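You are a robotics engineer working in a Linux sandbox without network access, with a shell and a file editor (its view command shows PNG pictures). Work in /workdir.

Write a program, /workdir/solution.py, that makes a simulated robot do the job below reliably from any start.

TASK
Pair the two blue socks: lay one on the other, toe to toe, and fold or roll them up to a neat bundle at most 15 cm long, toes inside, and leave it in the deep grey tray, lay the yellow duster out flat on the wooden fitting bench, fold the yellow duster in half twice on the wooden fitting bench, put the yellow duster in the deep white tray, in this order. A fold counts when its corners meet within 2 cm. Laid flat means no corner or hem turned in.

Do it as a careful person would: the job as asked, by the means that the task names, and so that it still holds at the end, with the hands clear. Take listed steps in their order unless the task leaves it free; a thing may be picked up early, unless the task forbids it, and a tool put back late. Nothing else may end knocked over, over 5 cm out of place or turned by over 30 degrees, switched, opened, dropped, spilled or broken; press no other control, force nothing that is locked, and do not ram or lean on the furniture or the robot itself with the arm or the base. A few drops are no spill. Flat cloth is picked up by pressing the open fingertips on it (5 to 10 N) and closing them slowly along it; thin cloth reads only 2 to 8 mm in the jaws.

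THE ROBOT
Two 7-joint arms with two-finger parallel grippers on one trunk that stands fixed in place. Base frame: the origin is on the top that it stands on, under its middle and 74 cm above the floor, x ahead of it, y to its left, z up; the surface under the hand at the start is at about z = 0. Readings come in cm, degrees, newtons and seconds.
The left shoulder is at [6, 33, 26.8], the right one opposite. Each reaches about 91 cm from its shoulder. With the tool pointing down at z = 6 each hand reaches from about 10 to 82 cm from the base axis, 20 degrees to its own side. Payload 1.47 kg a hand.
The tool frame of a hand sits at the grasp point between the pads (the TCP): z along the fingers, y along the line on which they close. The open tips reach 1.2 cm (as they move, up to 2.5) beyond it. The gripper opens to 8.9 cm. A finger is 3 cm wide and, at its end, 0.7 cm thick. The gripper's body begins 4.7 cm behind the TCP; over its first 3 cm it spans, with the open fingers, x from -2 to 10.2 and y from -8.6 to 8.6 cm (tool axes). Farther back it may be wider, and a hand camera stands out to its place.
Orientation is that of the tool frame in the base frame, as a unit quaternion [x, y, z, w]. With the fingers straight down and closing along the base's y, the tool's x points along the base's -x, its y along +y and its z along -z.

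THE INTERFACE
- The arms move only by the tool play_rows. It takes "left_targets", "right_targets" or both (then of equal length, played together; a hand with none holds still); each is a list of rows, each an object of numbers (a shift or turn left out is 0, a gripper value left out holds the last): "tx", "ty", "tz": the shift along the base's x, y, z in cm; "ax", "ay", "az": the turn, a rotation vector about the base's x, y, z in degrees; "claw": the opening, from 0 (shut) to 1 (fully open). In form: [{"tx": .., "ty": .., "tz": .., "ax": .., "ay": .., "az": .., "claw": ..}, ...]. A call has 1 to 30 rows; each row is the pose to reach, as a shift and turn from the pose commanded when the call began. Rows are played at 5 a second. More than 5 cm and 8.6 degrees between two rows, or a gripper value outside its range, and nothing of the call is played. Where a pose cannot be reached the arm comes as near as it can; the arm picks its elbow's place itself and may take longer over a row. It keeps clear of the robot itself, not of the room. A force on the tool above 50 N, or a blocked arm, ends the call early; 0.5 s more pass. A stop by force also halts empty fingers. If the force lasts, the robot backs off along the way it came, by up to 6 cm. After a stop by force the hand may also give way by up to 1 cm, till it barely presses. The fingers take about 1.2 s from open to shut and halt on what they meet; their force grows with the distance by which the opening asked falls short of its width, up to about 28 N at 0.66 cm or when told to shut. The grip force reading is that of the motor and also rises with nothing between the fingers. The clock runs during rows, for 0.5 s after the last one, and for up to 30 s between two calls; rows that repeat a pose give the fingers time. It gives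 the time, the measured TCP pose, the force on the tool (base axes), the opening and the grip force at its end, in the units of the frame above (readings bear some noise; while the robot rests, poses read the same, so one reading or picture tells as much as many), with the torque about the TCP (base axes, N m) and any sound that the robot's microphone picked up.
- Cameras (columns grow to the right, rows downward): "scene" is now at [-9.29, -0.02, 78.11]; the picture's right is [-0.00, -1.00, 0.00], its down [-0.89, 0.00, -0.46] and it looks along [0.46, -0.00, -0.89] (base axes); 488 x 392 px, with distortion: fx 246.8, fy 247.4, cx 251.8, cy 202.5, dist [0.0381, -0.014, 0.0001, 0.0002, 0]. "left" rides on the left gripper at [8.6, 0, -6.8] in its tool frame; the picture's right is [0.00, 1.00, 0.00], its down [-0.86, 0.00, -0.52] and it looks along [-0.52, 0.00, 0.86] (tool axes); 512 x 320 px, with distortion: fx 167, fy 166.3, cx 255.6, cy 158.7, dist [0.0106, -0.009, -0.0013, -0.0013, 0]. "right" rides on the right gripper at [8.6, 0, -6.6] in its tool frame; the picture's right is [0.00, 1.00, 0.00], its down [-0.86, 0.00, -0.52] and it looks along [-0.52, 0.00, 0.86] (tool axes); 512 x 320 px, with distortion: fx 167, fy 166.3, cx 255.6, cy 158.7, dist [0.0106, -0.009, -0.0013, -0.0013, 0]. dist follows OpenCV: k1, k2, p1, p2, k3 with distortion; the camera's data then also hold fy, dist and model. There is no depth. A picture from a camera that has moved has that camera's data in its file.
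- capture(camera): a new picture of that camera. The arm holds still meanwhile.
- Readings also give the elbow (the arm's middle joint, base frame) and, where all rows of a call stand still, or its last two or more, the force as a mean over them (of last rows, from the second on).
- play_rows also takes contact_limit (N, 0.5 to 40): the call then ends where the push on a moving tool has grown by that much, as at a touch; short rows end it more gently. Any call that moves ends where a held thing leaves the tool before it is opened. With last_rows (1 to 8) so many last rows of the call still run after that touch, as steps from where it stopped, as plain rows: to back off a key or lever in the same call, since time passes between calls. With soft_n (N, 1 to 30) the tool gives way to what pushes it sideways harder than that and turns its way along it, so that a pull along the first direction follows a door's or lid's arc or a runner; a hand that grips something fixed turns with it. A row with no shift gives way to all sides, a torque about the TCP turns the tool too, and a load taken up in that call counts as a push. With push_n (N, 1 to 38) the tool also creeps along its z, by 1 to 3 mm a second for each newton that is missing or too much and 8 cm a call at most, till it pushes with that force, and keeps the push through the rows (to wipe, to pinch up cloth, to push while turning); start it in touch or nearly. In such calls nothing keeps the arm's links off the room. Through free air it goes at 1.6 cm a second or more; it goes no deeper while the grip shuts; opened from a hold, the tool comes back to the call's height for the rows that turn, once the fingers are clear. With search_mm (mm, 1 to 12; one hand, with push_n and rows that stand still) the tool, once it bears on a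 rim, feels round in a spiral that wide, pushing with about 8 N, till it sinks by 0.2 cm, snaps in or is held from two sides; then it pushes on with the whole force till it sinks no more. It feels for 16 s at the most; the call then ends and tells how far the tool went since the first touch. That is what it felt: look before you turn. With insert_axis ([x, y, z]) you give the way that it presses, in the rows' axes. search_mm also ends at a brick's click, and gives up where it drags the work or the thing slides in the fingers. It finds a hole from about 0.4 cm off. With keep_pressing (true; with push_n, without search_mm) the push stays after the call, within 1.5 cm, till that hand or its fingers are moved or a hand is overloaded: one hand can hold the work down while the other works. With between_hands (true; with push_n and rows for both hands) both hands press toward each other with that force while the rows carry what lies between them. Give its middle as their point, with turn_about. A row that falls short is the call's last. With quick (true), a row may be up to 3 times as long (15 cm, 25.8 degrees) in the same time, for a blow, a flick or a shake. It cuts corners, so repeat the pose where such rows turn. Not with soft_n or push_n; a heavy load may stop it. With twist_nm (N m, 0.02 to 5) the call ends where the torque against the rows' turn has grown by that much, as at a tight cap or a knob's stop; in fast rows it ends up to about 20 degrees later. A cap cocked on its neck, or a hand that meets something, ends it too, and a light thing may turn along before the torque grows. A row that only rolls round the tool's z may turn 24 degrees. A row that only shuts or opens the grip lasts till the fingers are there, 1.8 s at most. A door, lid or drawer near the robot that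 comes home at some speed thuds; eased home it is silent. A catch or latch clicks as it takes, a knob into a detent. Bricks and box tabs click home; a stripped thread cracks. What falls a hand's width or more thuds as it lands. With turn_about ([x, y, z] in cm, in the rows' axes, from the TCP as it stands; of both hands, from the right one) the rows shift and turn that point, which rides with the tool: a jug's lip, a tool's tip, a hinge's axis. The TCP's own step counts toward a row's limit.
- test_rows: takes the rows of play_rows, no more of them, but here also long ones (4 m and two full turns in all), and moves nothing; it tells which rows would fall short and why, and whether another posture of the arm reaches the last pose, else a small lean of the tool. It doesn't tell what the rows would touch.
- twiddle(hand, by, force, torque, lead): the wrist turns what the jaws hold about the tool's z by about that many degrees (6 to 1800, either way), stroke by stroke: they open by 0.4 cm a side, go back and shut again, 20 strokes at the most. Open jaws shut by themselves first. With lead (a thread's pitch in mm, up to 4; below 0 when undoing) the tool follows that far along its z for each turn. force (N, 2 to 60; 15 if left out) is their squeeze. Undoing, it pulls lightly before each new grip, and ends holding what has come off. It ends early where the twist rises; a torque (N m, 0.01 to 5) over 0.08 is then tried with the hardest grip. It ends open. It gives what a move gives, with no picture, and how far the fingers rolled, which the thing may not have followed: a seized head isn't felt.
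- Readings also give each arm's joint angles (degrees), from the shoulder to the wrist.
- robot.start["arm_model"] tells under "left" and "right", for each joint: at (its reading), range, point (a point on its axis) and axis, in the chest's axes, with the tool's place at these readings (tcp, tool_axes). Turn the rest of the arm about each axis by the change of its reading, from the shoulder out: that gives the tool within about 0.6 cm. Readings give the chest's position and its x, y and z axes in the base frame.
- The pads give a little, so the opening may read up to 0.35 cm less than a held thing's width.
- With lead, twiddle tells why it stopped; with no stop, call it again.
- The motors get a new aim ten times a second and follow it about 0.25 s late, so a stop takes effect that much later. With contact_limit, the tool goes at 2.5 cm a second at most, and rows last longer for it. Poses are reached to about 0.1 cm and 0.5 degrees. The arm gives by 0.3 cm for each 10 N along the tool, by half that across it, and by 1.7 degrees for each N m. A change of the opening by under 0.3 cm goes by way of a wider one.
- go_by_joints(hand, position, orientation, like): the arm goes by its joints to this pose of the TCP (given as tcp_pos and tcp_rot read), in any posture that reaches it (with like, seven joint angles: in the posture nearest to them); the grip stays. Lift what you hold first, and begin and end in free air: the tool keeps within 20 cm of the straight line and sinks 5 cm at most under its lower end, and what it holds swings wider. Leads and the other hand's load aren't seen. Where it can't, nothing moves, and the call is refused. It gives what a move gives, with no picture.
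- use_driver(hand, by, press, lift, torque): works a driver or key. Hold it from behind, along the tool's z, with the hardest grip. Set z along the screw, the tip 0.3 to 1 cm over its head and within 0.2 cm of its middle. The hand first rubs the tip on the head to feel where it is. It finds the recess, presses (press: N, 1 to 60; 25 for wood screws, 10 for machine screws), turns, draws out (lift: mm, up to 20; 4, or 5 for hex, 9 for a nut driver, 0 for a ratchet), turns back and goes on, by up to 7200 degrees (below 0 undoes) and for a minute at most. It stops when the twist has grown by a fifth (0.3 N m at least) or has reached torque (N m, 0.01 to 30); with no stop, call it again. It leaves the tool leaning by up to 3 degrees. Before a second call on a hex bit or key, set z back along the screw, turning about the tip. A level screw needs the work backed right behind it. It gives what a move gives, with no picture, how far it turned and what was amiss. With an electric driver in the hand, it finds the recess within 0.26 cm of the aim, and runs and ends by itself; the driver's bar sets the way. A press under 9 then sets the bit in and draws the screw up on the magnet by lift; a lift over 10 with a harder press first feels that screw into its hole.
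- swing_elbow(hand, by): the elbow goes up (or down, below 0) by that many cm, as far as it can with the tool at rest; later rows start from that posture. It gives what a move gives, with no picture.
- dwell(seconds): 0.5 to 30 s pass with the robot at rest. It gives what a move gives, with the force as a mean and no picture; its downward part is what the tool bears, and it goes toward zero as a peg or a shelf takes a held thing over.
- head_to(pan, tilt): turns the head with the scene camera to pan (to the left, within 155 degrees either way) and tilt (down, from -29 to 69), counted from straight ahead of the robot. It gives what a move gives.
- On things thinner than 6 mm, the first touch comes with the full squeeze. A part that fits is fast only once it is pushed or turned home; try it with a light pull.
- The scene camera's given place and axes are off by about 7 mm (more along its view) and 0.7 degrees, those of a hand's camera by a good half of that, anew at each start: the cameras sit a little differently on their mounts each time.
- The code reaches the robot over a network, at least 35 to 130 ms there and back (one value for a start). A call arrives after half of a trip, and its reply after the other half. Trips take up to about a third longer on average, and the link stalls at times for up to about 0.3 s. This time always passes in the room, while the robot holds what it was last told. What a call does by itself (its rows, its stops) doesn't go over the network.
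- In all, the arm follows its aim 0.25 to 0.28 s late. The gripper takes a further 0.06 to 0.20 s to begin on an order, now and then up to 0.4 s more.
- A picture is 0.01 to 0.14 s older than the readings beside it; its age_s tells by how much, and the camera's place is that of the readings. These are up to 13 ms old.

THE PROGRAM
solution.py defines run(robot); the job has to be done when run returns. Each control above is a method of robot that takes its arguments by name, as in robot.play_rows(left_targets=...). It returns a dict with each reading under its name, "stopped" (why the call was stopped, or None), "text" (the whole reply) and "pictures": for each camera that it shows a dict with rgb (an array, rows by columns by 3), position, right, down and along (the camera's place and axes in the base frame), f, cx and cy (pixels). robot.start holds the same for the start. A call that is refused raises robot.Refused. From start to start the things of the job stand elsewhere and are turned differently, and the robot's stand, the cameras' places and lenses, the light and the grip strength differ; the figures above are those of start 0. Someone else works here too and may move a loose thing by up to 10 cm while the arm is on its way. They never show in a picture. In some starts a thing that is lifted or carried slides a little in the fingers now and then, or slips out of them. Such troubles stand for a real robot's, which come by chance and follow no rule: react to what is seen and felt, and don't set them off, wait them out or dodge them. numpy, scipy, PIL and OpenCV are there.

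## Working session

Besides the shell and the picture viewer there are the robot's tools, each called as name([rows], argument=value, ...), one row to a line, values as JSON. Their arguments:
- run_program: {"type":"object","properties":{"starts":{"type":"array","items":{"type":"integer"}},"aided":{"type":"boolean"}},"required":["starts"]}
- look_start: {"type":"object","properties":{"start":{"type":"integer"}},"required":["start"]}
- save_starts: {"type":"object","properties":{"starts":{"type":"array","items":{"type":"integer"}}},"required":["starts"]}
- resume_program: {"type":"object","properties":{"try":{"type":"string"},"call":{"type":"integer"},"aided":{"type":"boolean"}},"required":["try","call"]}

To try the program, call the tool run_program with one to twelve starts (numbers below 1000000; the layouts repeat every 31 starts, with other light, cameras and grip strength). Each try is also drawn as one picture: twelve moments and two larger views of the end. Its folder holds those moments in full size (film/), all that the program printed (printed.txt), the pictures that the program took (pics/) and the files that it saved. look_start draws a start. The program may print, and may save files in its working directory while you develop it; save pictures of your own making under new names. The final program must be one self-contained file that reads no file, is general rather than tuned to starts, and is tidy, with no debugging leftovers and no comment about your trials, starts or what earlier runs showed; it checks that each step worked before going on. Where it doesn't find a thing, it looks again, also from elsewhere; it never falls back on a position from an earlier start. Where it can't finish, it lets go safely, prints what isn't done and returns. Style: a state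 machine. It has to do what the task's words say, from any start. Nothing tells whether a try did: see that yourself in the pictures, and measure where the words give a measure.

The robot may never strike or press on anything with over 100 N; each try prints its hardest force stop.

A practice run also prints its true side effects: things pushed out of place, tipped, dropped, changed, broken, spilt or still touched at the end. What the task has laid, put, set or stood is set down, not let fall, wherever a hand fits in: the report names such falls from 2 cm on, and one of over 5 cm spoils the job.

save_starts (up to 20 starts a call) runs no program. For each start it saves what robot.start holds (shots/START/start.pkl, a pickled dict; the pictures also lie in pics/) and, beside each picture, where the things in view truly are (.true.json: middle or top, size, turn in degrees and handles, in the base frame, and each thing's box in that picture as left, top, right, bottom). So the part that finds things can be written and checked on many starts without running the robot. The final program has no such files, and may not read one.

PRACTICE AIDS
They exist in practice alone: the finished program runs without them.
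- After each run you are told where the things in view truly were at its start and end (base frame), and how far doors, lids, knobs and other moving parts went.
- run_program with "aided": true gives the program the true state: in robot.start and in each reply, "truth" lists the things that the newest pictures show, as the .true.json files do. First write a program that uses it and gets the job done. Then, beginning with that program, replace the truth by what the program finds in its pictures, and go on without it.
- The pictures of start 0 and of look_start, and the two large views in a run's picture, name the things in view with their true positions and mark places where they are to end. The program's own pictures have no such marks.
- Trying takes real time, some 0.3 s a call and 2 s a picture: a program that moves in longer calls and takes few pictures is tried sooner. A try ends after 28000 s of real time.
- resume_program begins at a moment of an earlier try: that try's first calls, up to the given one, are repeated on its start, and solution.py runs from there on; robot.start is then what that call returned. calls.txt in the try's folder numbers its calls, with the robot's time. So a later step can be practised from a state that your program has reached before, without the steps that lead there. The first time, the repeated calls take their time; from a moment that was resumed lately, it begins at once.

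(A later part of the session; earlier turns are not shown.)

run_program(starts=[5,24,3,10,2,13,0,1,8,11,15,20], aided=true)

```text
start 5: the program ran to its end; ended at 736 s after 370 calls; force stops 0; side effects: pressed on wally- with the arm or base; pressed on job shelf lower with the arm or base; picture: runs/028_start5/film.png
truly, at the start (base frame, cm): deep grey tray top [45.9, 58.1, 0.4], turned -135.0 degrees; blue sock middle [73.3, 45.0, 0.3], its own corners (two of the hem, then the upper outer ends) [[63.6, 60.9, 0.6], [66.9, 39.5, 0.2], [88.1, 32.3, 0.3], [90.0, 39.6, 0.6]], the middle of its top edge [72.1, 47.8, 0.2], 100% lying open; blue sock middle [65.0, 36.7, 0.3], its own corners (two of the hem, then the upper outer ends) [[55.3, 52.6, 0.6], [58.6, 31.2, 0.2], [79.8, 24.0, 0.3], [81.8, 31.3, 0.6]], the middle of its top edge [63.8, 39.5, 0.2], 100% lying open; yellow duster middle [66.2, 15.0, 1.9], its own corners [[77.2, 12.9, 1.5], [69.1, 5.9, 0.3], [54.4, 18.4, 0.5], [76.2, 19.2, 1.5]], 30% lying open; wooden fitting bench top [27.6, 7.1, 0.0], turned -135.0 degrees; deep white tray top [36.6, 14.0, 0.4], turned -48.0 degrees; deep grey tray middle [45.9, 58.1, 2.3], turned -135.0 degrees; deep white tray middle [36.6, 14.0, 2.3], turned -48.0 degrees
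truly, at the end (base frame, cm): deep grey tray top [45.9, 58.1, 0.4], turned -135.0 degrees; blue sock middle [45.3, 60.0, 2.0], its own corners (two of the hem, then the upper outer ends) [[46.9, 61.9, 2.0], [44.1, 53.7, 2.0], [46.3, 54.4, 0.6], [49.9, 60.1, 0.5]], the middle of its top edge [49.3, 60.8, 3.7], 37% lying open; yellow duster middle [66.3, 25.5, 0.3], its own corners [[64.5, 45.4, 0.3], [85.7, 28.8, 0.3], [67.7, 6.1, 0.8], [46.6, 21.7, 0.4]], 99% lying open; wooden fitting bench top [27.6, 7.1, 0.0], turned -135.0 degrees; deep white tray top [36.2, 13.9, 0.4], turned -47.0 degrees; deep grey tray middle [45.9, 58.1, 2.3], turned -135.0 degrees; deep white tray middle [36.2, 13.9, 2.3], turned -47.0 degrees
Giving up at inspect_duster. Last setback: stopped (right hand): the arm was blocked (forearm on something outside); the commanded pose is now the measured one.
Not done: folding the duster in half; folding it in half again; putting it in the white tray.

start 24: the program ran to its end; ended at 1002 s after 446 calls; force stops 0; side effects: none; picture: runs/028_start24/film.png
truly, at the start (base frame, cm): deep grey tray top [41.9, 58.9, 0.4], turned -132.0 degrees; blue sock middle [69.7, 41.5, 0.3], its own corners (two of the hem, then the upper outer ends) [[60.0, 57.3, 0.6], [63.3, 35.9, 0.2], [84.6, 28.7, 0.3], [86.5, 36.0, 0.6]], the middle of its top edge [68.6, 44.2, 0.2], 100% lying open; blue sock middle [61.5, 33.2, 0.3], its own corners (two of the hem, then the upper outer ends) [[51.8, 49.0, 0.6], [55.1, 27.7, 0.2], [76.3, 20.5, 0.3], [78.2, 27.8, 0.6]], the middle of its top edge [60.3, 35.9, 0.2], 100% lying open; yellow duster middle [62.7, 11.5, 1.9], its own corners [[73.6, 9.4, 1.5], [65.5, 2.4, 0.3], [50.8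, 14.9, 0.5], [72.7, 15.6, 1.5]], 30% lying open; wooden fitting bench top [24.0, 3.5, 0.0], turned -135.0 degrees; deep white tray top [25.4, 22.0, 0.4], turned -20.0 degrees; deep grey tray middle [41.9, 58.9, 2.3], turned -132.0 degrees; deep white tray middle [25.4, 22.0, 2.3], turned -20.0 degrees
truly, at the end (base frame, cm): deep grey tray top [41.9, 58.9, 0.4], turned -132.0 degrees; blue sock middle [41.0, 59.7, 2.2], its own corners (two of the hem, then the upper outer ends) [[42.5, 60.4, 2.5], [40.3, 54.9, 2.7], [41.2, 53.6, 0.6], [45.7, 58.9, 0.6]], the middle of its top edge [44.5, 62.6, 3.5], 33% lying open; yellow duster middle [23.0, 21.8, 1.8], its own corners [[32.2, 24.6, 1.3], [31.6, 26.5, 0.7], [31.4, 22.9, 0.7], [29.9, 27.3, 0.8]], 27% lying open; wooden fitting bench top [24.0, 3.5, 0.0], turned -135.0 degrees; deep white tray top [23.0, 21.5, 0.4], turned -19.0 degrees; deep white tray middle [23.0, 21.5, 2.3], turned -19.0 degrees
The job is done.

start 3: the program ran to its end; ended at 740 s after 351 calls; force stops 0; side effects: none; picture: runs/028_start3/film.png
truly, at the start (base frame, cm): deep grey tray top [37.1, 52.4, 0.4], turned -143.0 degrees; blue sock middle [62.7, 34.4, 0.3], its own corners (two of the hem, then the upper outer ends) [[53.0, 50.3, 0.6], [56.3, 28.9, 0.2], [77.5, 21.7, 0.3], [79.4, 29.0, 0.6]], the middle of its top edge [61.5, 37.2, 0.2], 100% lying open; blue sock middle [54.4, 26.1, 0.3], its own corners (two of the hem, then the upper outer ends) [[44.7, 42.0, 0.6], [48.0, 20.6, 0.2], [69.2, 13.4, 0.3], [71.2, 20.7, 0.6]], the middle of its top edge [53.2, 28.9, 0.2], 100% lying open; yellow duster middle [55.6, 4.4, 1.9], its own corners [[66.6, 2.3, 1.5], [58.5, -4.7, 0.3], [43.8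, 7.8, 0.5], [65.6, 8.6, 1.5]], 30% lying open; wooden fitting bench top [17.0, -3.5, 0.0], turned -135.0 degrees; deep white tray top [16.0, 11.4, 0.4], turned 52.0 degrees; deep grey tray middle [37.1, 52.4, 2.3], turned -143.0 degrees
truly, at the end (base frame, cm): deep grey tray top [37.1, 52.4, 0.4], turned -143.0 degrees; blue sock middle [37.5, 54.5, 2.2], its own corners (two of the hem, then the upper outer ends) [[36.4, 53.0, 1.3], [36.7, 48.4, 3.1], [37.4, 49.0, 1.0], [43.4, 52.6, 0.8]], the middle of its top edge [42.5, 54.9, 1.3], 29% lying open; blue sock middle [36.7, 53.8, 2.1], its own corners (two of the hem, then the upper outer ends) [[37.8, 54.6, 1.6], [34.5, 48.5, 2.4], [36.4, 47.6, 0.6], [41.6, 52.4, 0.6]], the middle of its top edge [41.5, 54.3, 3.2], 35% lying open; yellow duster middle [15.9, 10.9, 1.7], its own corners [[6.4, 9.7, 1.2], [6.1, 10.4, 1.8], [6.9, 11.8, 2.5], [6.8, 9.3, 0.7]], 26% lying open; wooden fitting bench top [17.0, -3.5, 0.0], turned -135.0 degrees; deep white tray top [16.0, 11.4, 0.4], turned 52.0 degrees; deep white tray middle [16.0, 11.4, 2.3], turned 52.0 degrees
The job is done.

start 10: the program ran to its end; ended at 804 s after 372 calls; force stops 0; side effects: none; picture: runs/028_start10/film.png
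truly, at the start (base frame, cm): deep grey tray top [46.0, 62.3, 0.4], turned 143.0 degrees; blue sock middle [69.7, 41.5, 0.3], its own corners (two of the hem, then the upper outer ends) [[60.0, 57.3, 0.6], [63.3, 35.9, 0.2], [84.6, 28.7, 0.3], [86.5, 36.0, 0.6]], the middle of its top edge [68.6, 44.2, 0.2], 100% lying open; blue sock middle [61.5, 33.2, 0.3], its own corners (two of the hem, then the upper outer ends) [[51.8, 49.0, 0.6], [55.1, 27.7, 0.2], [76.3, 20.5, 0.3], [78.2, 27.8, 0.6]], the middle of its top edge [60.3, 35.9, 0.2], 100% lying open; yellow duster middle [62.7, 11.5, 1.9], its own corners [[73.6, 9.4, 1.5], [65.5, 2.4, 0.3], [50.8, 14.9, 0.5], [72.7, 15.6, 1.5]], 30% lying open; wooden fitting bench top [24.0, 3.5, 0.0], turned -135.0 degrees; deep white tray top [27.6, 41.4, 0.4], turned -131.0 degrees; deep grey tray middle [46.0, 62.3, 2.3], turned 143.0 degrees; deep white tray middle [27.6, 41.4, 2.3], turned -131.0 degrees
truly, at the end (base frame, cm): deep grey tray top [46.0, 62.3, 0.4], turned 143.0 degrees; blue sock middle [45.6, 63.5, 2.5], its own corners (two of the hem, then the upper outer ends) [[45.6, 62.3, 2.2], [45.1, 57.4, 2.6], [48.1, 58.3, 1.2], [50.6, 63.7, 1.1]], the middle of its top edge [49.6, 65.1, 2.4], 29% lying open; blue sock middle [45.4, 63.6, 2.4], its own corners (two of the hem, then the upper outer ends) [[46.0, 63.3, 2.5], [43.1, 58.6, 2.9], [47.4, 58.1, 0.6], [50.4, 63.6, 0.5]], the middle of its top edge [49.4, 65.0, 4.2], 31% lying open; yellow duster middle [35.9, 1.1, 0.3], its own corners [[52.4, -10.3, 0.4], [48.3, 16.5, 0.5], [19.3, 12.5, 0.3], [24.2, -14.8, 0.3]], 99% lying open; wooden fitting bench top [24.0, 3.5, 0.0], turned -135.0 degrees; deep white tray top [27.6, 41.4, 0.4], turned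 -131.0 degrees
Not done: folding the duster in half; folding it in half again; putting it in the white tray.

start 2: the program ran to its end; ended at 817 s after 376 calls; force stops 0; side effects: pressed on fixed window with the arm or base; picture: runs/028_start2/film.png
truly, at the start (base frame, cm): deep grey tray top [1.9, 79.2, 0.4], turned -87.0 degrees; blue sock middle [34.9, 83.7, 0.3], its own corners (two of the hem, then the upper outer ends) [[16.9, 88.0, 0.6], [34.3, 75.2, 0.2], [54.4, 85.1, 0.3], [50.6, 91.7, 0.6]], the middle of its top edge [32.2, 84.8, 0.2], 100% lying open; blue sock middle [35.0, 72.0, 0.3], its own corners (two of the hem, then the upper outer ends) [[16.9, 76.3, 0.6], [34.3, 63.5, 0.2], [54.4, 73.4, 0.3], [50.6, 80.0, 0.6]], the middle of its top edge [32.2, 73.1, 0.2], 100% lying open; yellow duster middle [51.2, 57.5, 1.9], its own corners [[60.4, 63.7, 1.5], [59.6, 53.0, 0.3], [40.4, 51.5, 0.5], [55.3, 67.5, 1.5]], 30% lying open; wooden fitting bench top [29.5, 24.5, 0.0], turned -90.0 degrees; deep white tray middle [6.8, 52.7, 2.3], turned 172.0 degrees
truly, at the end (base frame, cm): deep grey tray top [1.9, 79.2, 0.4], turned -87.0 degrees; blue sock middle [0.2, 79.8, 2.1], its own corners (two of the hem, then the upper outer ends) [[1.5, 78.7, 1.3], [6.5, 76.4, 3.0], [4.0, 76.6, 1.1], [3.7, 83.9, 0.7]], the middle of its top edge [2.4, 84.4, 1.9], 30% lying open; blue sock middle [0.3, 80.1, 2.0], its own corners (two of the hem, then the upper outer ends) [[-0.2, 80.9, 1.8], [4.6, 75.8, 3.2], [5.3, 76.9, 0.6], [3.4, 83.3, 0.5]], the middle of its top edge [2.9, 84.6, 3.5], 36% lying open; yellow duster middle [7.2, 53.1, 1.6], its own corners [[12.0, 58.5, 0.7], [14.1, 59.2, 2.4], [15.9, 59.1,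 1.3], [16.5, 58.5, 0.7]], 29% lying open; wooden fitting bench top [29.5, 24.5, 0.0], turned -90.0 degrees; deep white tray top [6.8, 52.7, 0.4], turned 172.0 degrees; deep white tray middle [6.8, 52.7, 2.3], turned 172.0 degrees; deep grey tray middle [1.9, 79.2, 2.3], turned -87.0 degrees
Giving up at inspect_duster. Last setback: the right arm would touch the other.
Not done: putting it in the white tray.

start 13: the program ran to its end; ended at 724 s after 367 calls; force stops 0; side effects: none; picture: runs/028_start13/film.png
truly, at the start (base frame, cm): deep grey tray top [5.0, 79.0, 0.4], turned -86.0 degrees; blue sock middle [35.0, 83.6, 0.3], its own corners (two of the hem, then the upper outer ends) [[16.9, 88.0, 0.6], [34.4, 75.2, 0.2], [54.4, 85.1, 0.3], [50.7, 91.7, 0.6]], the middle of its top edge [32.2, 84.8, 0.2], 100% lying open; blue sock middle [35.0, 71.9, 0.3], its own corners (two of the hem, then the upper outer ends) [[16.9, 76.3, 0.6], [34.4, 63.5, 0.2], [54.4, 73.4, 0.3], [50.7, 80.0, 0.6]], the middle of its top edge [32.2, 73.1, 0.2], 100% lying open; yellow duster middle [51.2, 57.4, 1.9], its own corners [[60.4, 63.7, 1.5], [59.7, 53.0, 0.3], [40.4, 51.5, 0.5], [55.3, 67.5, 1.5]], 30% lying open; wooden fitting bench top [29.5, 24.5, 0.0], turned -90.0 degrees; deep white tray middle [6.0, 50.8, 2.3], turned -98.0 degrees
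truly, at the end (base frame, cm): deep grey tray top [5.0, 79.0, 0.4], turned -86.0 degrees; blue sock middle [3.8, 79.8, 2.2], its own corners (two of the hem, then the upper outer ends) [[5.3, 79.5, 1.4], [8.6, 75.3, 2.5], [8.4, 77.6, 0.9], [8.3, 84.1, 1.2]], the middle of its top edge [6.1, 83.9, 2.2], 30% lying open; blue sock middle [3.8, 79.5, 2.1], its own corners (two of the hem, then the upper outer ends) [[3.7, 80.9, 2.1], [6.8, 74.1, 1.5], [9.1, 77.6, 0.6], [6.8, 84.2, 0.5]], the middle of its top edge [6.2, 82.9, 3.8], 36% lying open; yellow duster middle [6.2, 50.1, 1.9], its own corners [[10.3, 59.8, 0.7], [1.5, 58.2, 2.0], [-0.1, 57.9, 1.3], [-2.4, 53.4, 1.9]], 29% lying open; deep white tray top [6.0, 50.8, 0.4], turned -98.0 degrees; deep white tray middle [6.0, 50.8, 2.3], turned -98.0 degrees; deep grey tray middle [5.0, 79.0, 2.3], turned -86.0 degrees
Giving up at inspect_duster. Last setback: the right arm would touch the other.
Not done: putting it in the white tray.

start 0: the program ran to its end; ended at 825 s after 392 calls; force stops 0; side effects: none; picture: runs/028_start0/film.png
truly, at the start (base frame, cm): blue sock middle [40.0, 58.6, 0.3], its own corners (two of the hem, then the upper outer ends) [[21.9, 63.0, 0.6], [39.4, 50.2, 0.2], [59.4, 60.1, 0.3], [55.7, 66.7, 0.6]], the middle of its top edge [37.2, 59.8, 0.2], 100% lying open; blue sock middle [40.0, 46.9, 0.3], its own corners (two of the hem, then the upper outer ends) [[21.9, 51.3, 0.6], [39.4, 38.5, 0.2], [59.4, 48.4, 0.3], [55.7, 55.0, 0.6]], the middle of its top edge [37.2, 48.1, 0.2], 100% lying open; yellow duster middle [56.2, 32.4, 1.9], its own corners [[65.4, 38.7, 1.5], [64.7, 28.0, 0.3], [45.4, 26.5, 0.5], [60.3, 42.5, 1.5]], 30% lying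 open; wooden fitting bench top [34.5, -0.5, 0.0], turned -90.0 degrees; deep white tray top [25.5, 9.8, 0.4], turned -34.0 degrees; deep white tray middle [25.5, 9.8, 2.3], turned -34.0 degrees; deep grey tray middle [7.2, 54.9, 2.3], turned -92.0 degrees
truly, at the end (base frame, cm): deep grey tray top [7.3, 54.9, 0.4], turned -92.0 degrees; blue sock middle [8.5, 55.0, 2.2], its own corners (two of the hem, then the upper outer ends) [[7.4, 52.9, 1.7], [5.5, 60.2, 2.4], [2.8, 57.3, 0.6], [5.3, 51.2, 0.5]], the middle of its top edge [6.3, 51.4, 4.0], 34% lying open; yellow duster middle [46.9, -22.4, 0.3], its own corners [[34.0, -38.0, 0.3], [30.7, -10.3, 0.3], [59.7, -7.1, 0.4], [63.0, -34.2, 0.9]], 100% lying open; wooden fitting bench top [34.5, -0.5, 0.0], turned -90.0 degrees; deep white tray top [25.5, 9.8, 0.4], turned -34.0 degrees
Not done: folding the duster in half; folding it in half again; putting it in the white tray.

start 1: the program ran to its end; ended at 698 s after 309 calls; force stops 0; side effects: none; picture: runs/028_start1/film.png
truly, at the start (base frame, cm): deep grey tray top [11.0, 69.5, 0.4], turned -88.0 degrees; blue sock middle [40.0, 78.6, 0.3], its own corners (two of the hem, then the upper outer ends) [[21.9, 83.0, 0.6], [39.4, 70.2, 0.2], [59.4, 80.1, 0.3], [55.7, 86.7, 0.6]], the middle of its top edge [37.2, 79.8, 0.2], 100% lying open; blue sock middle [40.0, 66.9, 0.3], its own corners (two of the hem, then the upper outer ends) [[21.9, 71.3, 0.6], [39.4, 58.5, 0.2], [59.4, 68.4, 0.3], [55.7, 75.0, 0.6]], the middle of its top edge [37.2, 68.1, 0.2], 100% lying open; yellow duster middle [56.2, 52.4, 1.9], its own corners [[65.4, 58.7, 1.5], [64.7, 48.0, 0.3], [45.4, 46.5, 0.5], [60.3, 62.5, 1.5]],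 30% lying open; wooden fitting bench top [34.5, 19.5, 0.0], turned -90.0 degrees; deep white tray top [30.2, 33.6, 0.4], turned 82.0 degrees; deep white tray middle [30.2, 33.6, 2.3], turned 82.0 degrees
truly, at the end (base frame, cm): deep grey tray top [11.0, 69.5, 0.4], turned -88.0 degrees; blue sock middle [9.9, 70.4, 1.9], its own corners (two of the hem, then the upper outer ends) [[10.7, 69.5, 1.3], [15.1, 65.7, 2.3], [14.3, 68.6, 0.9], [13.3, 75.7, 1.1]], the middle of its top edge [12.6, 74.6, 2.3], 31% lying open; blue sock middle [10.1, 70.4, 1.9], its own corners (two of the hem, then the upper outer ends) [[9.9, 71.6, 1.6], [13.4, 65.0, 1.8], [15.0, 68.1, 0.6], [13.7, 75.0, 0.6]], the middle of its top edge [12.8, 73.8, 3.7], 37% lying open; yellow duster middle [30.4, 34.8, 1.6], its own corners [[38.2, 41.1, 1.1], [38.5, 40.6, 1.8], [37.5, 38.7, 3.6], [37.4, 40.2, 0.7]], 27% lying open; wooden fitting bench top [34.5, 19.5, 0.0], turned -90.0 degrees; deep white tray top [30.2, 33.6, 0.4], turned 82.0 degrees; deep white tray middle [30.2, 33.6, 2.3], turned 82.0 degrees
The job is done.

start 8: the program ran to its end; ended at 1711 s after 864 calls; force stops 0; side effects: none; picture: runs/028_start8/film.png
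truly, at the start (base frame, cm): blue sock middle [40.0, 58.7, 0.3], its own corners (two of the hem, then the upper outer ends) [[21.9, 63.0, 0.6], [39.3, 50.2, 0.2], [59.4, 60.1, 0.3], [55.6, 66.7, 0.6]], the middle of its top edge [37.2, 59.8, 0.2], 100% lying open; blue sock middle [40.0, 47.0, 0.3], its own corners (two of the hem, then the upper outer ends) [[21.9, 51.3, 0.6], [39.3, 38.5, 0.2], [59.4, 48.4, 0.3], [55.6, 55.0, 0.6]], the middle of its top edge [37.2, 48.1, 0.2], 100% lying open; yellow duster middle [56.2, 32.5, 1.9], its own corners [[65.4, 38.7, 1.5], [64.6, 28.0, 0.3], [45.4, 26.5, 0.5], [60.3, 42.5, 1.5]], 30% lying open; wooden fitting bench top [34.5, -0.5, 0.0], turned -90.0 degrees; deep white tray top [23.6, 15.4, 0.4], turned -98.0 degrees; deep white tray middle [23.6, 15.4, 2.3], turned -98.0 degrees; deep grey tray middle [9.8, 53.5, 2.3], turned -98.0 degrees
truly, at the end (base frame, cm): blue sock middle [9.2, 55.9, 2.0], its own corners (two of the hem, then the upper outer ends) [[9.8, 55.5, 1.5], [13.2, 50.0, 2.6], [13.0, 53.1, 0.9], [13.4, 58.8, 1.4]], the middle of its top edge [12.8, 59.1, 2.4], 31% lying open; blue sock middle [9.3, 55.9, 2.0], its own corners (two of the hem, then the upper outer ends) [[9.2, 57.1, 2.0], [11.9, 49.8, 2.2], [13.5, 52.4, 0.6], [12.9, 59.4, 0.5]], the middle of its top edge [13.2, 58.9, 3.8], 36% lying open; yellow duster middle [23.0, 16.0, 1.7], its own corners [[18.9, 23.4, 2.5], [16.4, 23.8, 1.2], [16.8, 23.6, 0.7], [16.1, 22.0, 0.7]], 27% lying open; wooden fitting bench top [34.5, -0.5, 0.0], turned -90.0 degrees; deep white tray top [23.6, 15.4, 0.4], turned -98.0 degrees; deep white tray middle [23.6, 15.4, 2.3], turned -98.0 degrees; deep grey tray middle [9.8, 53.5, 2.3], turned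 -98.0 degrees
Giving up at inspect_duster. Last setback: the trays cannot be found.
Not done: putting it in the white tray.

start 11: the program ran to its end; ended at 2128 s after 1017 calls; force stops 0; side effects: none; picture: runs/028_start11/film.png
truly, at the start (base frame, cm): blue sock middle [40.0, 58.7, 0.3], its own corners (two of the hem, then the upper outer ends) [[21.9, 63.0, 0.6], [39.3, 50.2, 0.2], [59.4, 60.1, 0.3], [55.6, 66.7, 0.6]], the middle of its top edge [37.2, 59.8, 0.2], 100% lying open; blue sock middle [40.0, 47.0, 0.3], its own corners (two of the hem, then the upper outer ends) [[21.9, 51.3, 0.6], [39.3, 38.5, 0.2], [59.4, 48.4, 0.3], [55.6, 55.0, 0.6]], the middle of its top edge [37.2, 48.1, 0.2], 100% lying open; yellow duster middle [56.2, 32.5, 1.9], its own corners [[65.4, 38.7, 1.5], [64.6, 28.0, 0.3], [45.4, 26.5, 0.5], [60.3, 42.5, 1.5]], 30% lying open; wooden fitting bench top [34.5, -0.5, 0.0], turned -90.0 degrees; deep white tray top [22.3, 17.4, 0.4], turned -98.0 degrees; deep white tray middle [22.3, 17.4, 2.3], turned -98.0 degrees; deep grey tray middle [8.3, 51.4, 2.3], turned -90.0 degrees
truly, at the end (base frame, cm): deep grey tray top [8.3, 51.4, 0.4], turned -90.0 degrees; blue sock middle [55.9, 50.4, 1.5], its own corners (two of the hem, then the upper outer ends) [[58.2, 48.6, 0.7], [61.7, 48.6, 2.7], [60.9, 50.8, 0.6], [57.9, 55.6, 0.3]], the middle of its top edge [56.4, 55.4, 1.5], 33% lying open; blue sock middle [56.4, 50.1, 1.5], its own corners (two of the hem, then the upper outer ends) [[56.8, 50.2, 1.1], [61.4, 47.5, 2.4], [62.9, 49.2, 0.2], [59.4, 55.2, 0.2]], the middle of its top edge [57.0, 55.3, 3.0], 36% lying open; yellow duster middle [56.2, 32.5, 1.9], its own corners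 [[65.4, 38.7, 1.5], [64.6, 28.0, 0.3], [45.4, 26.5, 0.5], [60.3, 42.5, 1.5]], 30% lying open; wooden fitting bench top [34.5, -0.5, 0.0], turned -90.0 degrees; deep white tray top [22.3, 17.4, 0.4], turned -98.0 degrees; deep grey tray middle [8.3, 51.4, 2.3], turned -90.0 degrees
Giving up at inspect_socks. Last setback: no clear view of the grey tray.
Not done: folding the socks to a bundle; leaving the bundle in the grey tray; laying the duster out flat; folding the duster in half; folding it in half again; putting it in the white tray.

start 15: the program ran to its end; ended at 977 s after 450 calls; force stops 0; side effects: none; picture: runs/028_start15/film.png
truly, at the start (base frame, cm): blue sock middle [40.0, 58.6, 0.3], its own corners (two of the hem, then the upper outer ends) [[21.9, 63.0, 0.6], [39.4, 50.2, 0.2], [59.4, 60.1, 0.3], [55.7, 66.7, 0.6]], the middle of its top edge [37.2, 59.8, 0.2], 100% lying open; blue sock middle [40.0, 46.9, 0.3], its own corners (two of the hem, then the upper outer ends) [[21.9, 51.3, 0.6], [39.4, 38.5, 0.2], [59.4, 48.4, 0.3], [55.7, 55.0, 0.6]], the middle of its top edge [37.2, 48.1, 0.2], 100% lying open; yellow duster middle [56.2, 32.4, 1.9], its own corners [[65.4, 38.7, 1.5], [64.7, 28.0, 0.3], [45.4, 26.5, 0.5], [60.3, 42.5, 1.5]], 30% lying open; wooden fitting bench top [34.5, -0.5, 0.0], turned -90.0 degrees; deep white tray top [28.8, 19.9, 0.4], turned -138.0 degrees; deep white tray middle [28.8, 19.9, 2.3], turned -138.0 degrees; deep grey tray middle [8.9, 53.7, 2.3], turned -94.0 degrees
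truly, at the end (base frame, cm): deep grey tray top [8.9, 53.7, 0.4], turned -94.0 degrees; blue sock middle [7.1, 55.9, 2.0], its own corners (two of the hem, then the upper outer ends) [[7.6, 54.8, 1.4], [14.0, 52.3, 2.8], [9.7, 53.0, 0.9], [9.3, 59.3, 1.0]], the middle of its top edge [10.2, 60.1, 2.1], 32% lying open; blue sock middle [7.3, 56.0, 1.9], its own corners (two of the hem, then the upper outer ends) [[6.2, 56.7, 1.7], [12.1, 51.2, 2.3], [11.0, 52.6, 0.6], [9.0, 59.1, 0.5]], the middle of its top edge [11.1, 60.4, 2.8], 38% lying open; yellow duster middle [51.6, -12.5, 0.9], its own corners [[57.2, -1.4, 1.6], [37.0, -18.7, 2.7], [63.6, -26.6, 0.6], [59.3, 0.4, 0.3]], 61% lying open; wooden fitting bench top [34.5, -0.5, 0.0], turned -90.0 degrees; deep white tray top [28.8, 19.9, 0.4], turned -138.0 degrees; deep grey tray middle [8.9, 53.7, 2.3], turned -94.0 degrees; deep white tray middle [28.8, 19.9, 2.3], turned -138.0 degrees
Not done: laying the duster out flat; folding the duster in half; folding it in half again; putting it in the white tray.

start 20: the program ran to its end; ended at 706 s after 328 calls; force stops 0; side effects: none; picture: runs/028_start20/film.png
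truly, at the start (base frame, cm): blue sock middle [40.0, 58.7, 0.3], its own corners (two of the hem, then the upper outer ends) [[21.9, 63.0, 0.6], [39.3, 50.2, 0.2], [59.4, 60.1, 0.3], [55.6, 66.7, 0.6]], the middle of its top edge [37.2, 59.8, 0.2], 100% lying open; blue sock middle [40.0, 47.0, 0.3], its own corners (two of the hem, then the upper outer ends) [[21.9, 51.3, 0.6], [39.3, 38.5, 0.2], [59.4, 48.4, 0.3], [55.6, 55.0, 0.6]], the middle of its top edge [37.2, 48.1, 0.2], 100% lying open; yellow duster middle [56.2, 32.5, 1.9], its own corners [[65.4, 38.7, 1.5], [64.6, 28.0, 0.3], [45.4, 26.5, 0.5], [60.3, 42.5, 1.5]], 30% lying open; wooden fitting bench top [34.5, -0.5, 0.0], turned -90.0 degrees; deep white tray top [18.0, 14.5, 0.4], turned 97.0 degrees; deep white tray middle [18.0, 14.5, 2.3], turned 97.0 degrees; deep grey tray middle [7.3, 52.1, 2.3], turned -81.0 degrees
truly, at the end (base frame, cm): deep grey tray top [7.3, 52.1, 0.4], turned -81.0 degrees; blue sock middle [7.9, 52.3, 2.6], its own corners (two of the hem, then the upper outer ends) [[6.1, 53.9, 1.2], [4.1, 56.7, 1.2], [2.6, 50.7, 0.6], [8.1, 50.4, 1.1]], the middle of its top edge [6.7, 48.7, 3.0], 29% lying open; blue sock middle [7.9, 53.4, 2.4], its own corners (two of the hem, then the upper outer ends) [[8.1, 52.5, 2.0], [4.8, 58.2, 1.1], [4.2, 54.1, 0.6], [7.4, 48.7, 1.2]], the middle of its top edge [5.5, 49.7, 4.1], 32% lying open; yellow duster middle [18.0, 13.5, 1.8], its own corners [[23.8, 20.7, 1.1], [24.1, 19.6, 0.7], [21.9, 20.3, 3.8], [24.6, 19.4, 1.1]], 26% lying open; wooden fitting bench top [34.5, -0.5, 0.0], turned -90.0 degrees; deep white tray top [18.0, 14.5, 0.4], turned 97.0 degrees; deep white tray middle [18.0, 14.5, 2.3], turned 97.0 degrees
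The job is done.
```

```bash
cd /workdir; cat dev/rep.py; cat dev/hooks.py; cat dev/tail.py
```

```text
import sys,glob,json,re,numpy as np,os
# rep.py RUN [starts]: one block per start with the true measures at each inspection
run=sys.argv[1]; only=os.environ.get('ONLY','')
dirs=sorted(glob.glob(f'/workdir/runs/{run}_start*'),key=lambda d:int(d.split('start')[1]))
N=lambda v:np.linalg.norm(v,axis=-1)
for d in dirs:
    s=int(d.split('start')[1])
    if sys.argv[2:] and str(s) not in sys.argv[2:]: continue
    out=[]; blue=[]; yell=None; state=''; t=0
    for line in open(d+'/log.txt'):
        if line.startswith('=='): state=line[3:].strip()
        elif line.startswith('['):
            m=re.search(r' t([\d.]+)',line); t=m[1] if m else t
            if 'capture' in line: blue=[]
        elif line.startswith('     T'):
            c=np.array(json.loads(line[12:line.index(' top')])); top,op=float(line.split()[-3]),float(line.split()[-1])
            if 'T blue' in line: blue.append((c,top))
            else: yell=(c,top,op)
        elif line.startswith('SEEN'):
            seen=eval(line[5:]); sz='+'.join(f'{a}:{b[0]}x{b[1]}'+(f'/{c}' if 'socks' in state and state[-1]>'2' else '') for a,b,c in seen)
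            if 'socks' in state and len(blue)==2 and state[-1]!='0' and only!='d':
                a,b=blue[0][0][:,:2],blue[1][0][:,:2]
                if state[-1]=='1':
                    if blue[0][0][:,2].mean()>blue[1][0][:,2].mean(): lo=1
                    else: lo=0
                a,b=blue[lo][0][:,:2],blue[1-lo][0][:,:2]
                o=a[2:].mean(0); w=(a[2]-a[3])/N(a[2]-a[3]); l=np.array([-w[1],w[0]]); l*=np.sign(l@(a[0]+b[0]-2*o)) if state[-1]<'3' else np.sign(-l[0]*w[1]+l[1]*w[0])*hand
                if state[-1]=='1': hand=np.sign(-l[0]*w[1]+l[1]*w[0])
                f=lambda p:'(%.1f,%.1f)'%((p-o)@l,(p-o)@w)
                x=f'S{state[-1]} {sz}'
                if state[-1]=='1': x+=f' toe{f(b[0]-a[0]+o)} cuff{f(b[2:].mean(0))}'
                else: x+=f' T{f(a[0])}{f(b[0])}'
                if state[-1]>'2': x+=f' H{f(a[1])}'
                out.append(x)
            elif 'duster' in state and yell and only!='s':
                c=yell[0][:,:2]; D=N(c[:,None]-c); k=state[-1]
                if k=='0': out.append(f'D0 {yell[2]}'+(f' {sz}' if yell[2]>.9 else ''))
                elif k=='1': out.append(f'D1 {sz} m'+','.join(f'{x:.1f}' for x in np.sort(D[np.triu_indices(4,1)])[:2]))
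                else:
                    if k=='2': order=np.argsort(yell[0][:,2])
                    a=np.radians((ax[1]-ax[2]+45)%90-45+ax[2]); u=np.array([np.cos(a),np.sin(a)]); v=np.array([-u[1],u[0]]); v*=np.sign(v@(c.mean(0)-ax[0])); e=c[order[1:]]-c[order[0]]
                    out.append(f'D{k} {sz} m{D.max():.1f} u'+','.join(f'{x:.1f}' for x in e@u)+' v'+','.join(f'{x:.1f}' for x in e@v)+f' top{yell[1]}')
        elif line.startswith('VAR'): out.append(line[4:].strip().replace('dict','').replace(' ','')+'\n  ') if not os.environ.get('NOVAR') else 0
        elif line.startswith('AX'): ax=eval(line[3:])
        elif line.startswith('SETBACK'): out.append(f'!{state}: {line[8:70].strip()}')
        elif line.startswith('ROOM') and os.environ.get('ROOM'): out.append(line.strip().replace('np.float64',''))
        elif re.match(r'\w*Error',line): out.append(line.strip()[:90])
    print(s,f'(L{s%31},{t}s)',' | '.join(out))

import traceback
LAST=['']; FORCE=[None]; PEEK=[True]
STAGE={'stack_socks':1,'fold_toes':2,'fold_heels':3,'stow_socks':4,'fold_in_half':1,'fold_in_quarter':2,'stow_duster':3}
def hook(name):
    f=getattr(Job,name)
    def g(J):
        if name.startswith('inspect'): note(f'{name}{STAGE.get(LAST[0],0) if (name[8:]=="socks")==("sock" in LAST[0] or LAST[0] in("fold_toes","fold_heels")) else 0}')
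        else: note(name); LAST[0]=name
        t=time.process_time()
        try: nxt=f(J)
        except Exception as e:
            log('SETBACK',e)
            if not isinstance(e,Setback): log(traceback.format_exc())
            raise
        log('CPU %.1f'%(time.process_time()-t))
        if name=='survey' and 'truth' in J.arms.robot.start:
            R=true_room(J.arms.robot.start['truth']); log('ROOM',J.room.wall_offsets-R.wall_offsets,[(k,round(float(norm(t.centre-R.trays[k].centre)),1)) for k,t in J.room.trays.items() if k in R.trays])
        if name=='inspect_duster' and J.spread and nxt==J.spread_duster: log('SPREAD',J.spread.centre,heading(J.spread.ahead),J.spread.height)
        if name.startswith('inspect') and FORCE[0]: nxt=FORCE[0](J,nxt)
        return nxt
    g.__name__=name; setattr(Job,name,g)
for _n in [*ATTEMPTS,'inspect_socks','inspect_duster']: hook(_n)
_find=Job.find
def find(J,name):
    S=_find(J,name)
    if name=='duster' and J.folds: log('AX',(S[0].box.centre.round(1).tolist(),round(float(S[0].box.angle),1),round(float(heading(J.folds[-1])),1),round(float(heading(J.folds[0])),1),round(float(J.hem),1),round(float(J.side),1)))
    log('SEEN',[(round(s.area),s.box.size.round(1).tolist(),round(float(norm(s.outline[::3,None]-s.outline[::3]).max()),1)) for s in S]); return S
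Job.find=find
_ft=Job.find_tray
def find_tray(J,name):
    old=NOTE[0]; NOTE[0]='tray'
    try: t=_ft(J,name)
    finally: NOTE[0]=old
    log('TRAY',name,t.centre.round(1),t.angle); return t
Job.find_tray=find_tray
_scoop,_open=Arms.scoop,Arms.open_from
def scoop(A,hand,*a):
    _scoop(A,hand,*a); log('HELD',A.width(hand))
    if PEEK[0] and 'duster' in NOTE[0] or 'quarter' in NOTE[0] and PEEK[0]: A.picture(hand)
def open_from(A,hand,*a):
    p=PEEK[0] and ('duster' in NOTE[0] or 'quarter' in NOTE[0])
    if p: A.picture(hand)
    _open(A,hand,*a)
    if p: A.picture(hand)
Arms.scoop,Arms.open_from=scoop,open_from
def setvar(v):
    log('VAR',v)
    for k,x in v.items():
        if isinstance(x,dict): globals()[k].__dict__.update(x)
        else: globals()[k]=x


# ---- development aids ----
import os, time
np.set_printoptions(precision=2, suppress=True, linewidth=200)
START = int(os.getcwd().split('start')[-1].split('_')[0])
def log(*a):
    with open('log.txt','a') as f: print(*a,file=f)
class Spy:
    def __init__(s, robot):
        s.r=robot; s.start=robot.start; s.Refused=robot.Refused; s.n=0; s.truth=robot.start.get('truth'); s.t=0
    def __getattr__(s,name):
        def call(**k):
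            t=time.time(); r=getattr(s.r,name)(**k); s.n+=1; s.t=r.get('time_s',s.t)
            hs=[h for h in HANDS if h+'_targets' in k or k.get('hand')==h]
            n=max([len(k.get(h+'_targets',[])) for h in HANDS])
            log(f"[{s.n}] {name} {n or ''} r{time.time()-t:.0f} t{r.get('time_s','')} {(r.get('stopped') or '')[:90]} {' '.join(r.get('pictures',{}))}", *[f"{h[0]} {r.get(h+'_tcp_pos')} F{r.get(h+'_ft_force')} w{r.get(h+'_gripper_width')} g{r.get(h+'_gripper_force')} E{np.round(r.get(h+'_elbow',0)).astype(int).tolist()} J{np.round(r.get(h+'_joint angles',0)).astype(int).tolist()}".replace(', ',',') for h in hs])
            if name=='go_by_joints': log('     like',np.round(k['like']).astype(int).tolist())
            if name=='capture' and isinstance(r.get('truth'),list):
                s.truth=r['truth']
                for t in r['truth']:
                    if 'own_corners' in t and t['name'][:4] in WATCH: log('     T',t['name'][:4],t['own_corners'],'top',t['top_z'],'open',t['lies_open'])
            return r
        return call
WATCH=['blue','yell']
_pic=Arms.picture
def _picture(self,camera):
    v=_pic(self,camera); v.tag=f'{self.robot.n:03d}'
    import pickle; os.makedirs('views',exist_ok=True)
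    pickle.dump(dict(v.__dict__,rgb=np.clip(v.rgb+0.5,0,255).astype(np.uint8),blocked=np.packbits(v.blocked)),open(f'views/{v.tag}_{camera}_{NOTE[0]}.pkl','wb')); return v
Arms.picture=_picture
NOTE=['']
def note(t): NOTE[0]=t; log('==',t)
real_run=globals().get('run')
def run(robot):
    import traceback
    r=Spy(robot); log('start',START,time.ctime())
    try: main(r)
    except Exception as e: log(traceback.format_exc()); print('EXC',repr(e)[:100])
    log('end',time.ctime())
def V(*a): return np.array(a,float)

def true_room(T):
    b=[t for t in T if 'bench' in t['name']][0]; R=Room(Box(V(*b['top'][:2]),b['yaw'],V(134,78)))
    for t in T:
        if 'tray' in t['name']: R.trays[t['name'].split()[1]]=Box(V(*t.get('centre',t.get('top'))[:2]),t['yaw'],V(21,20))
    return R
```

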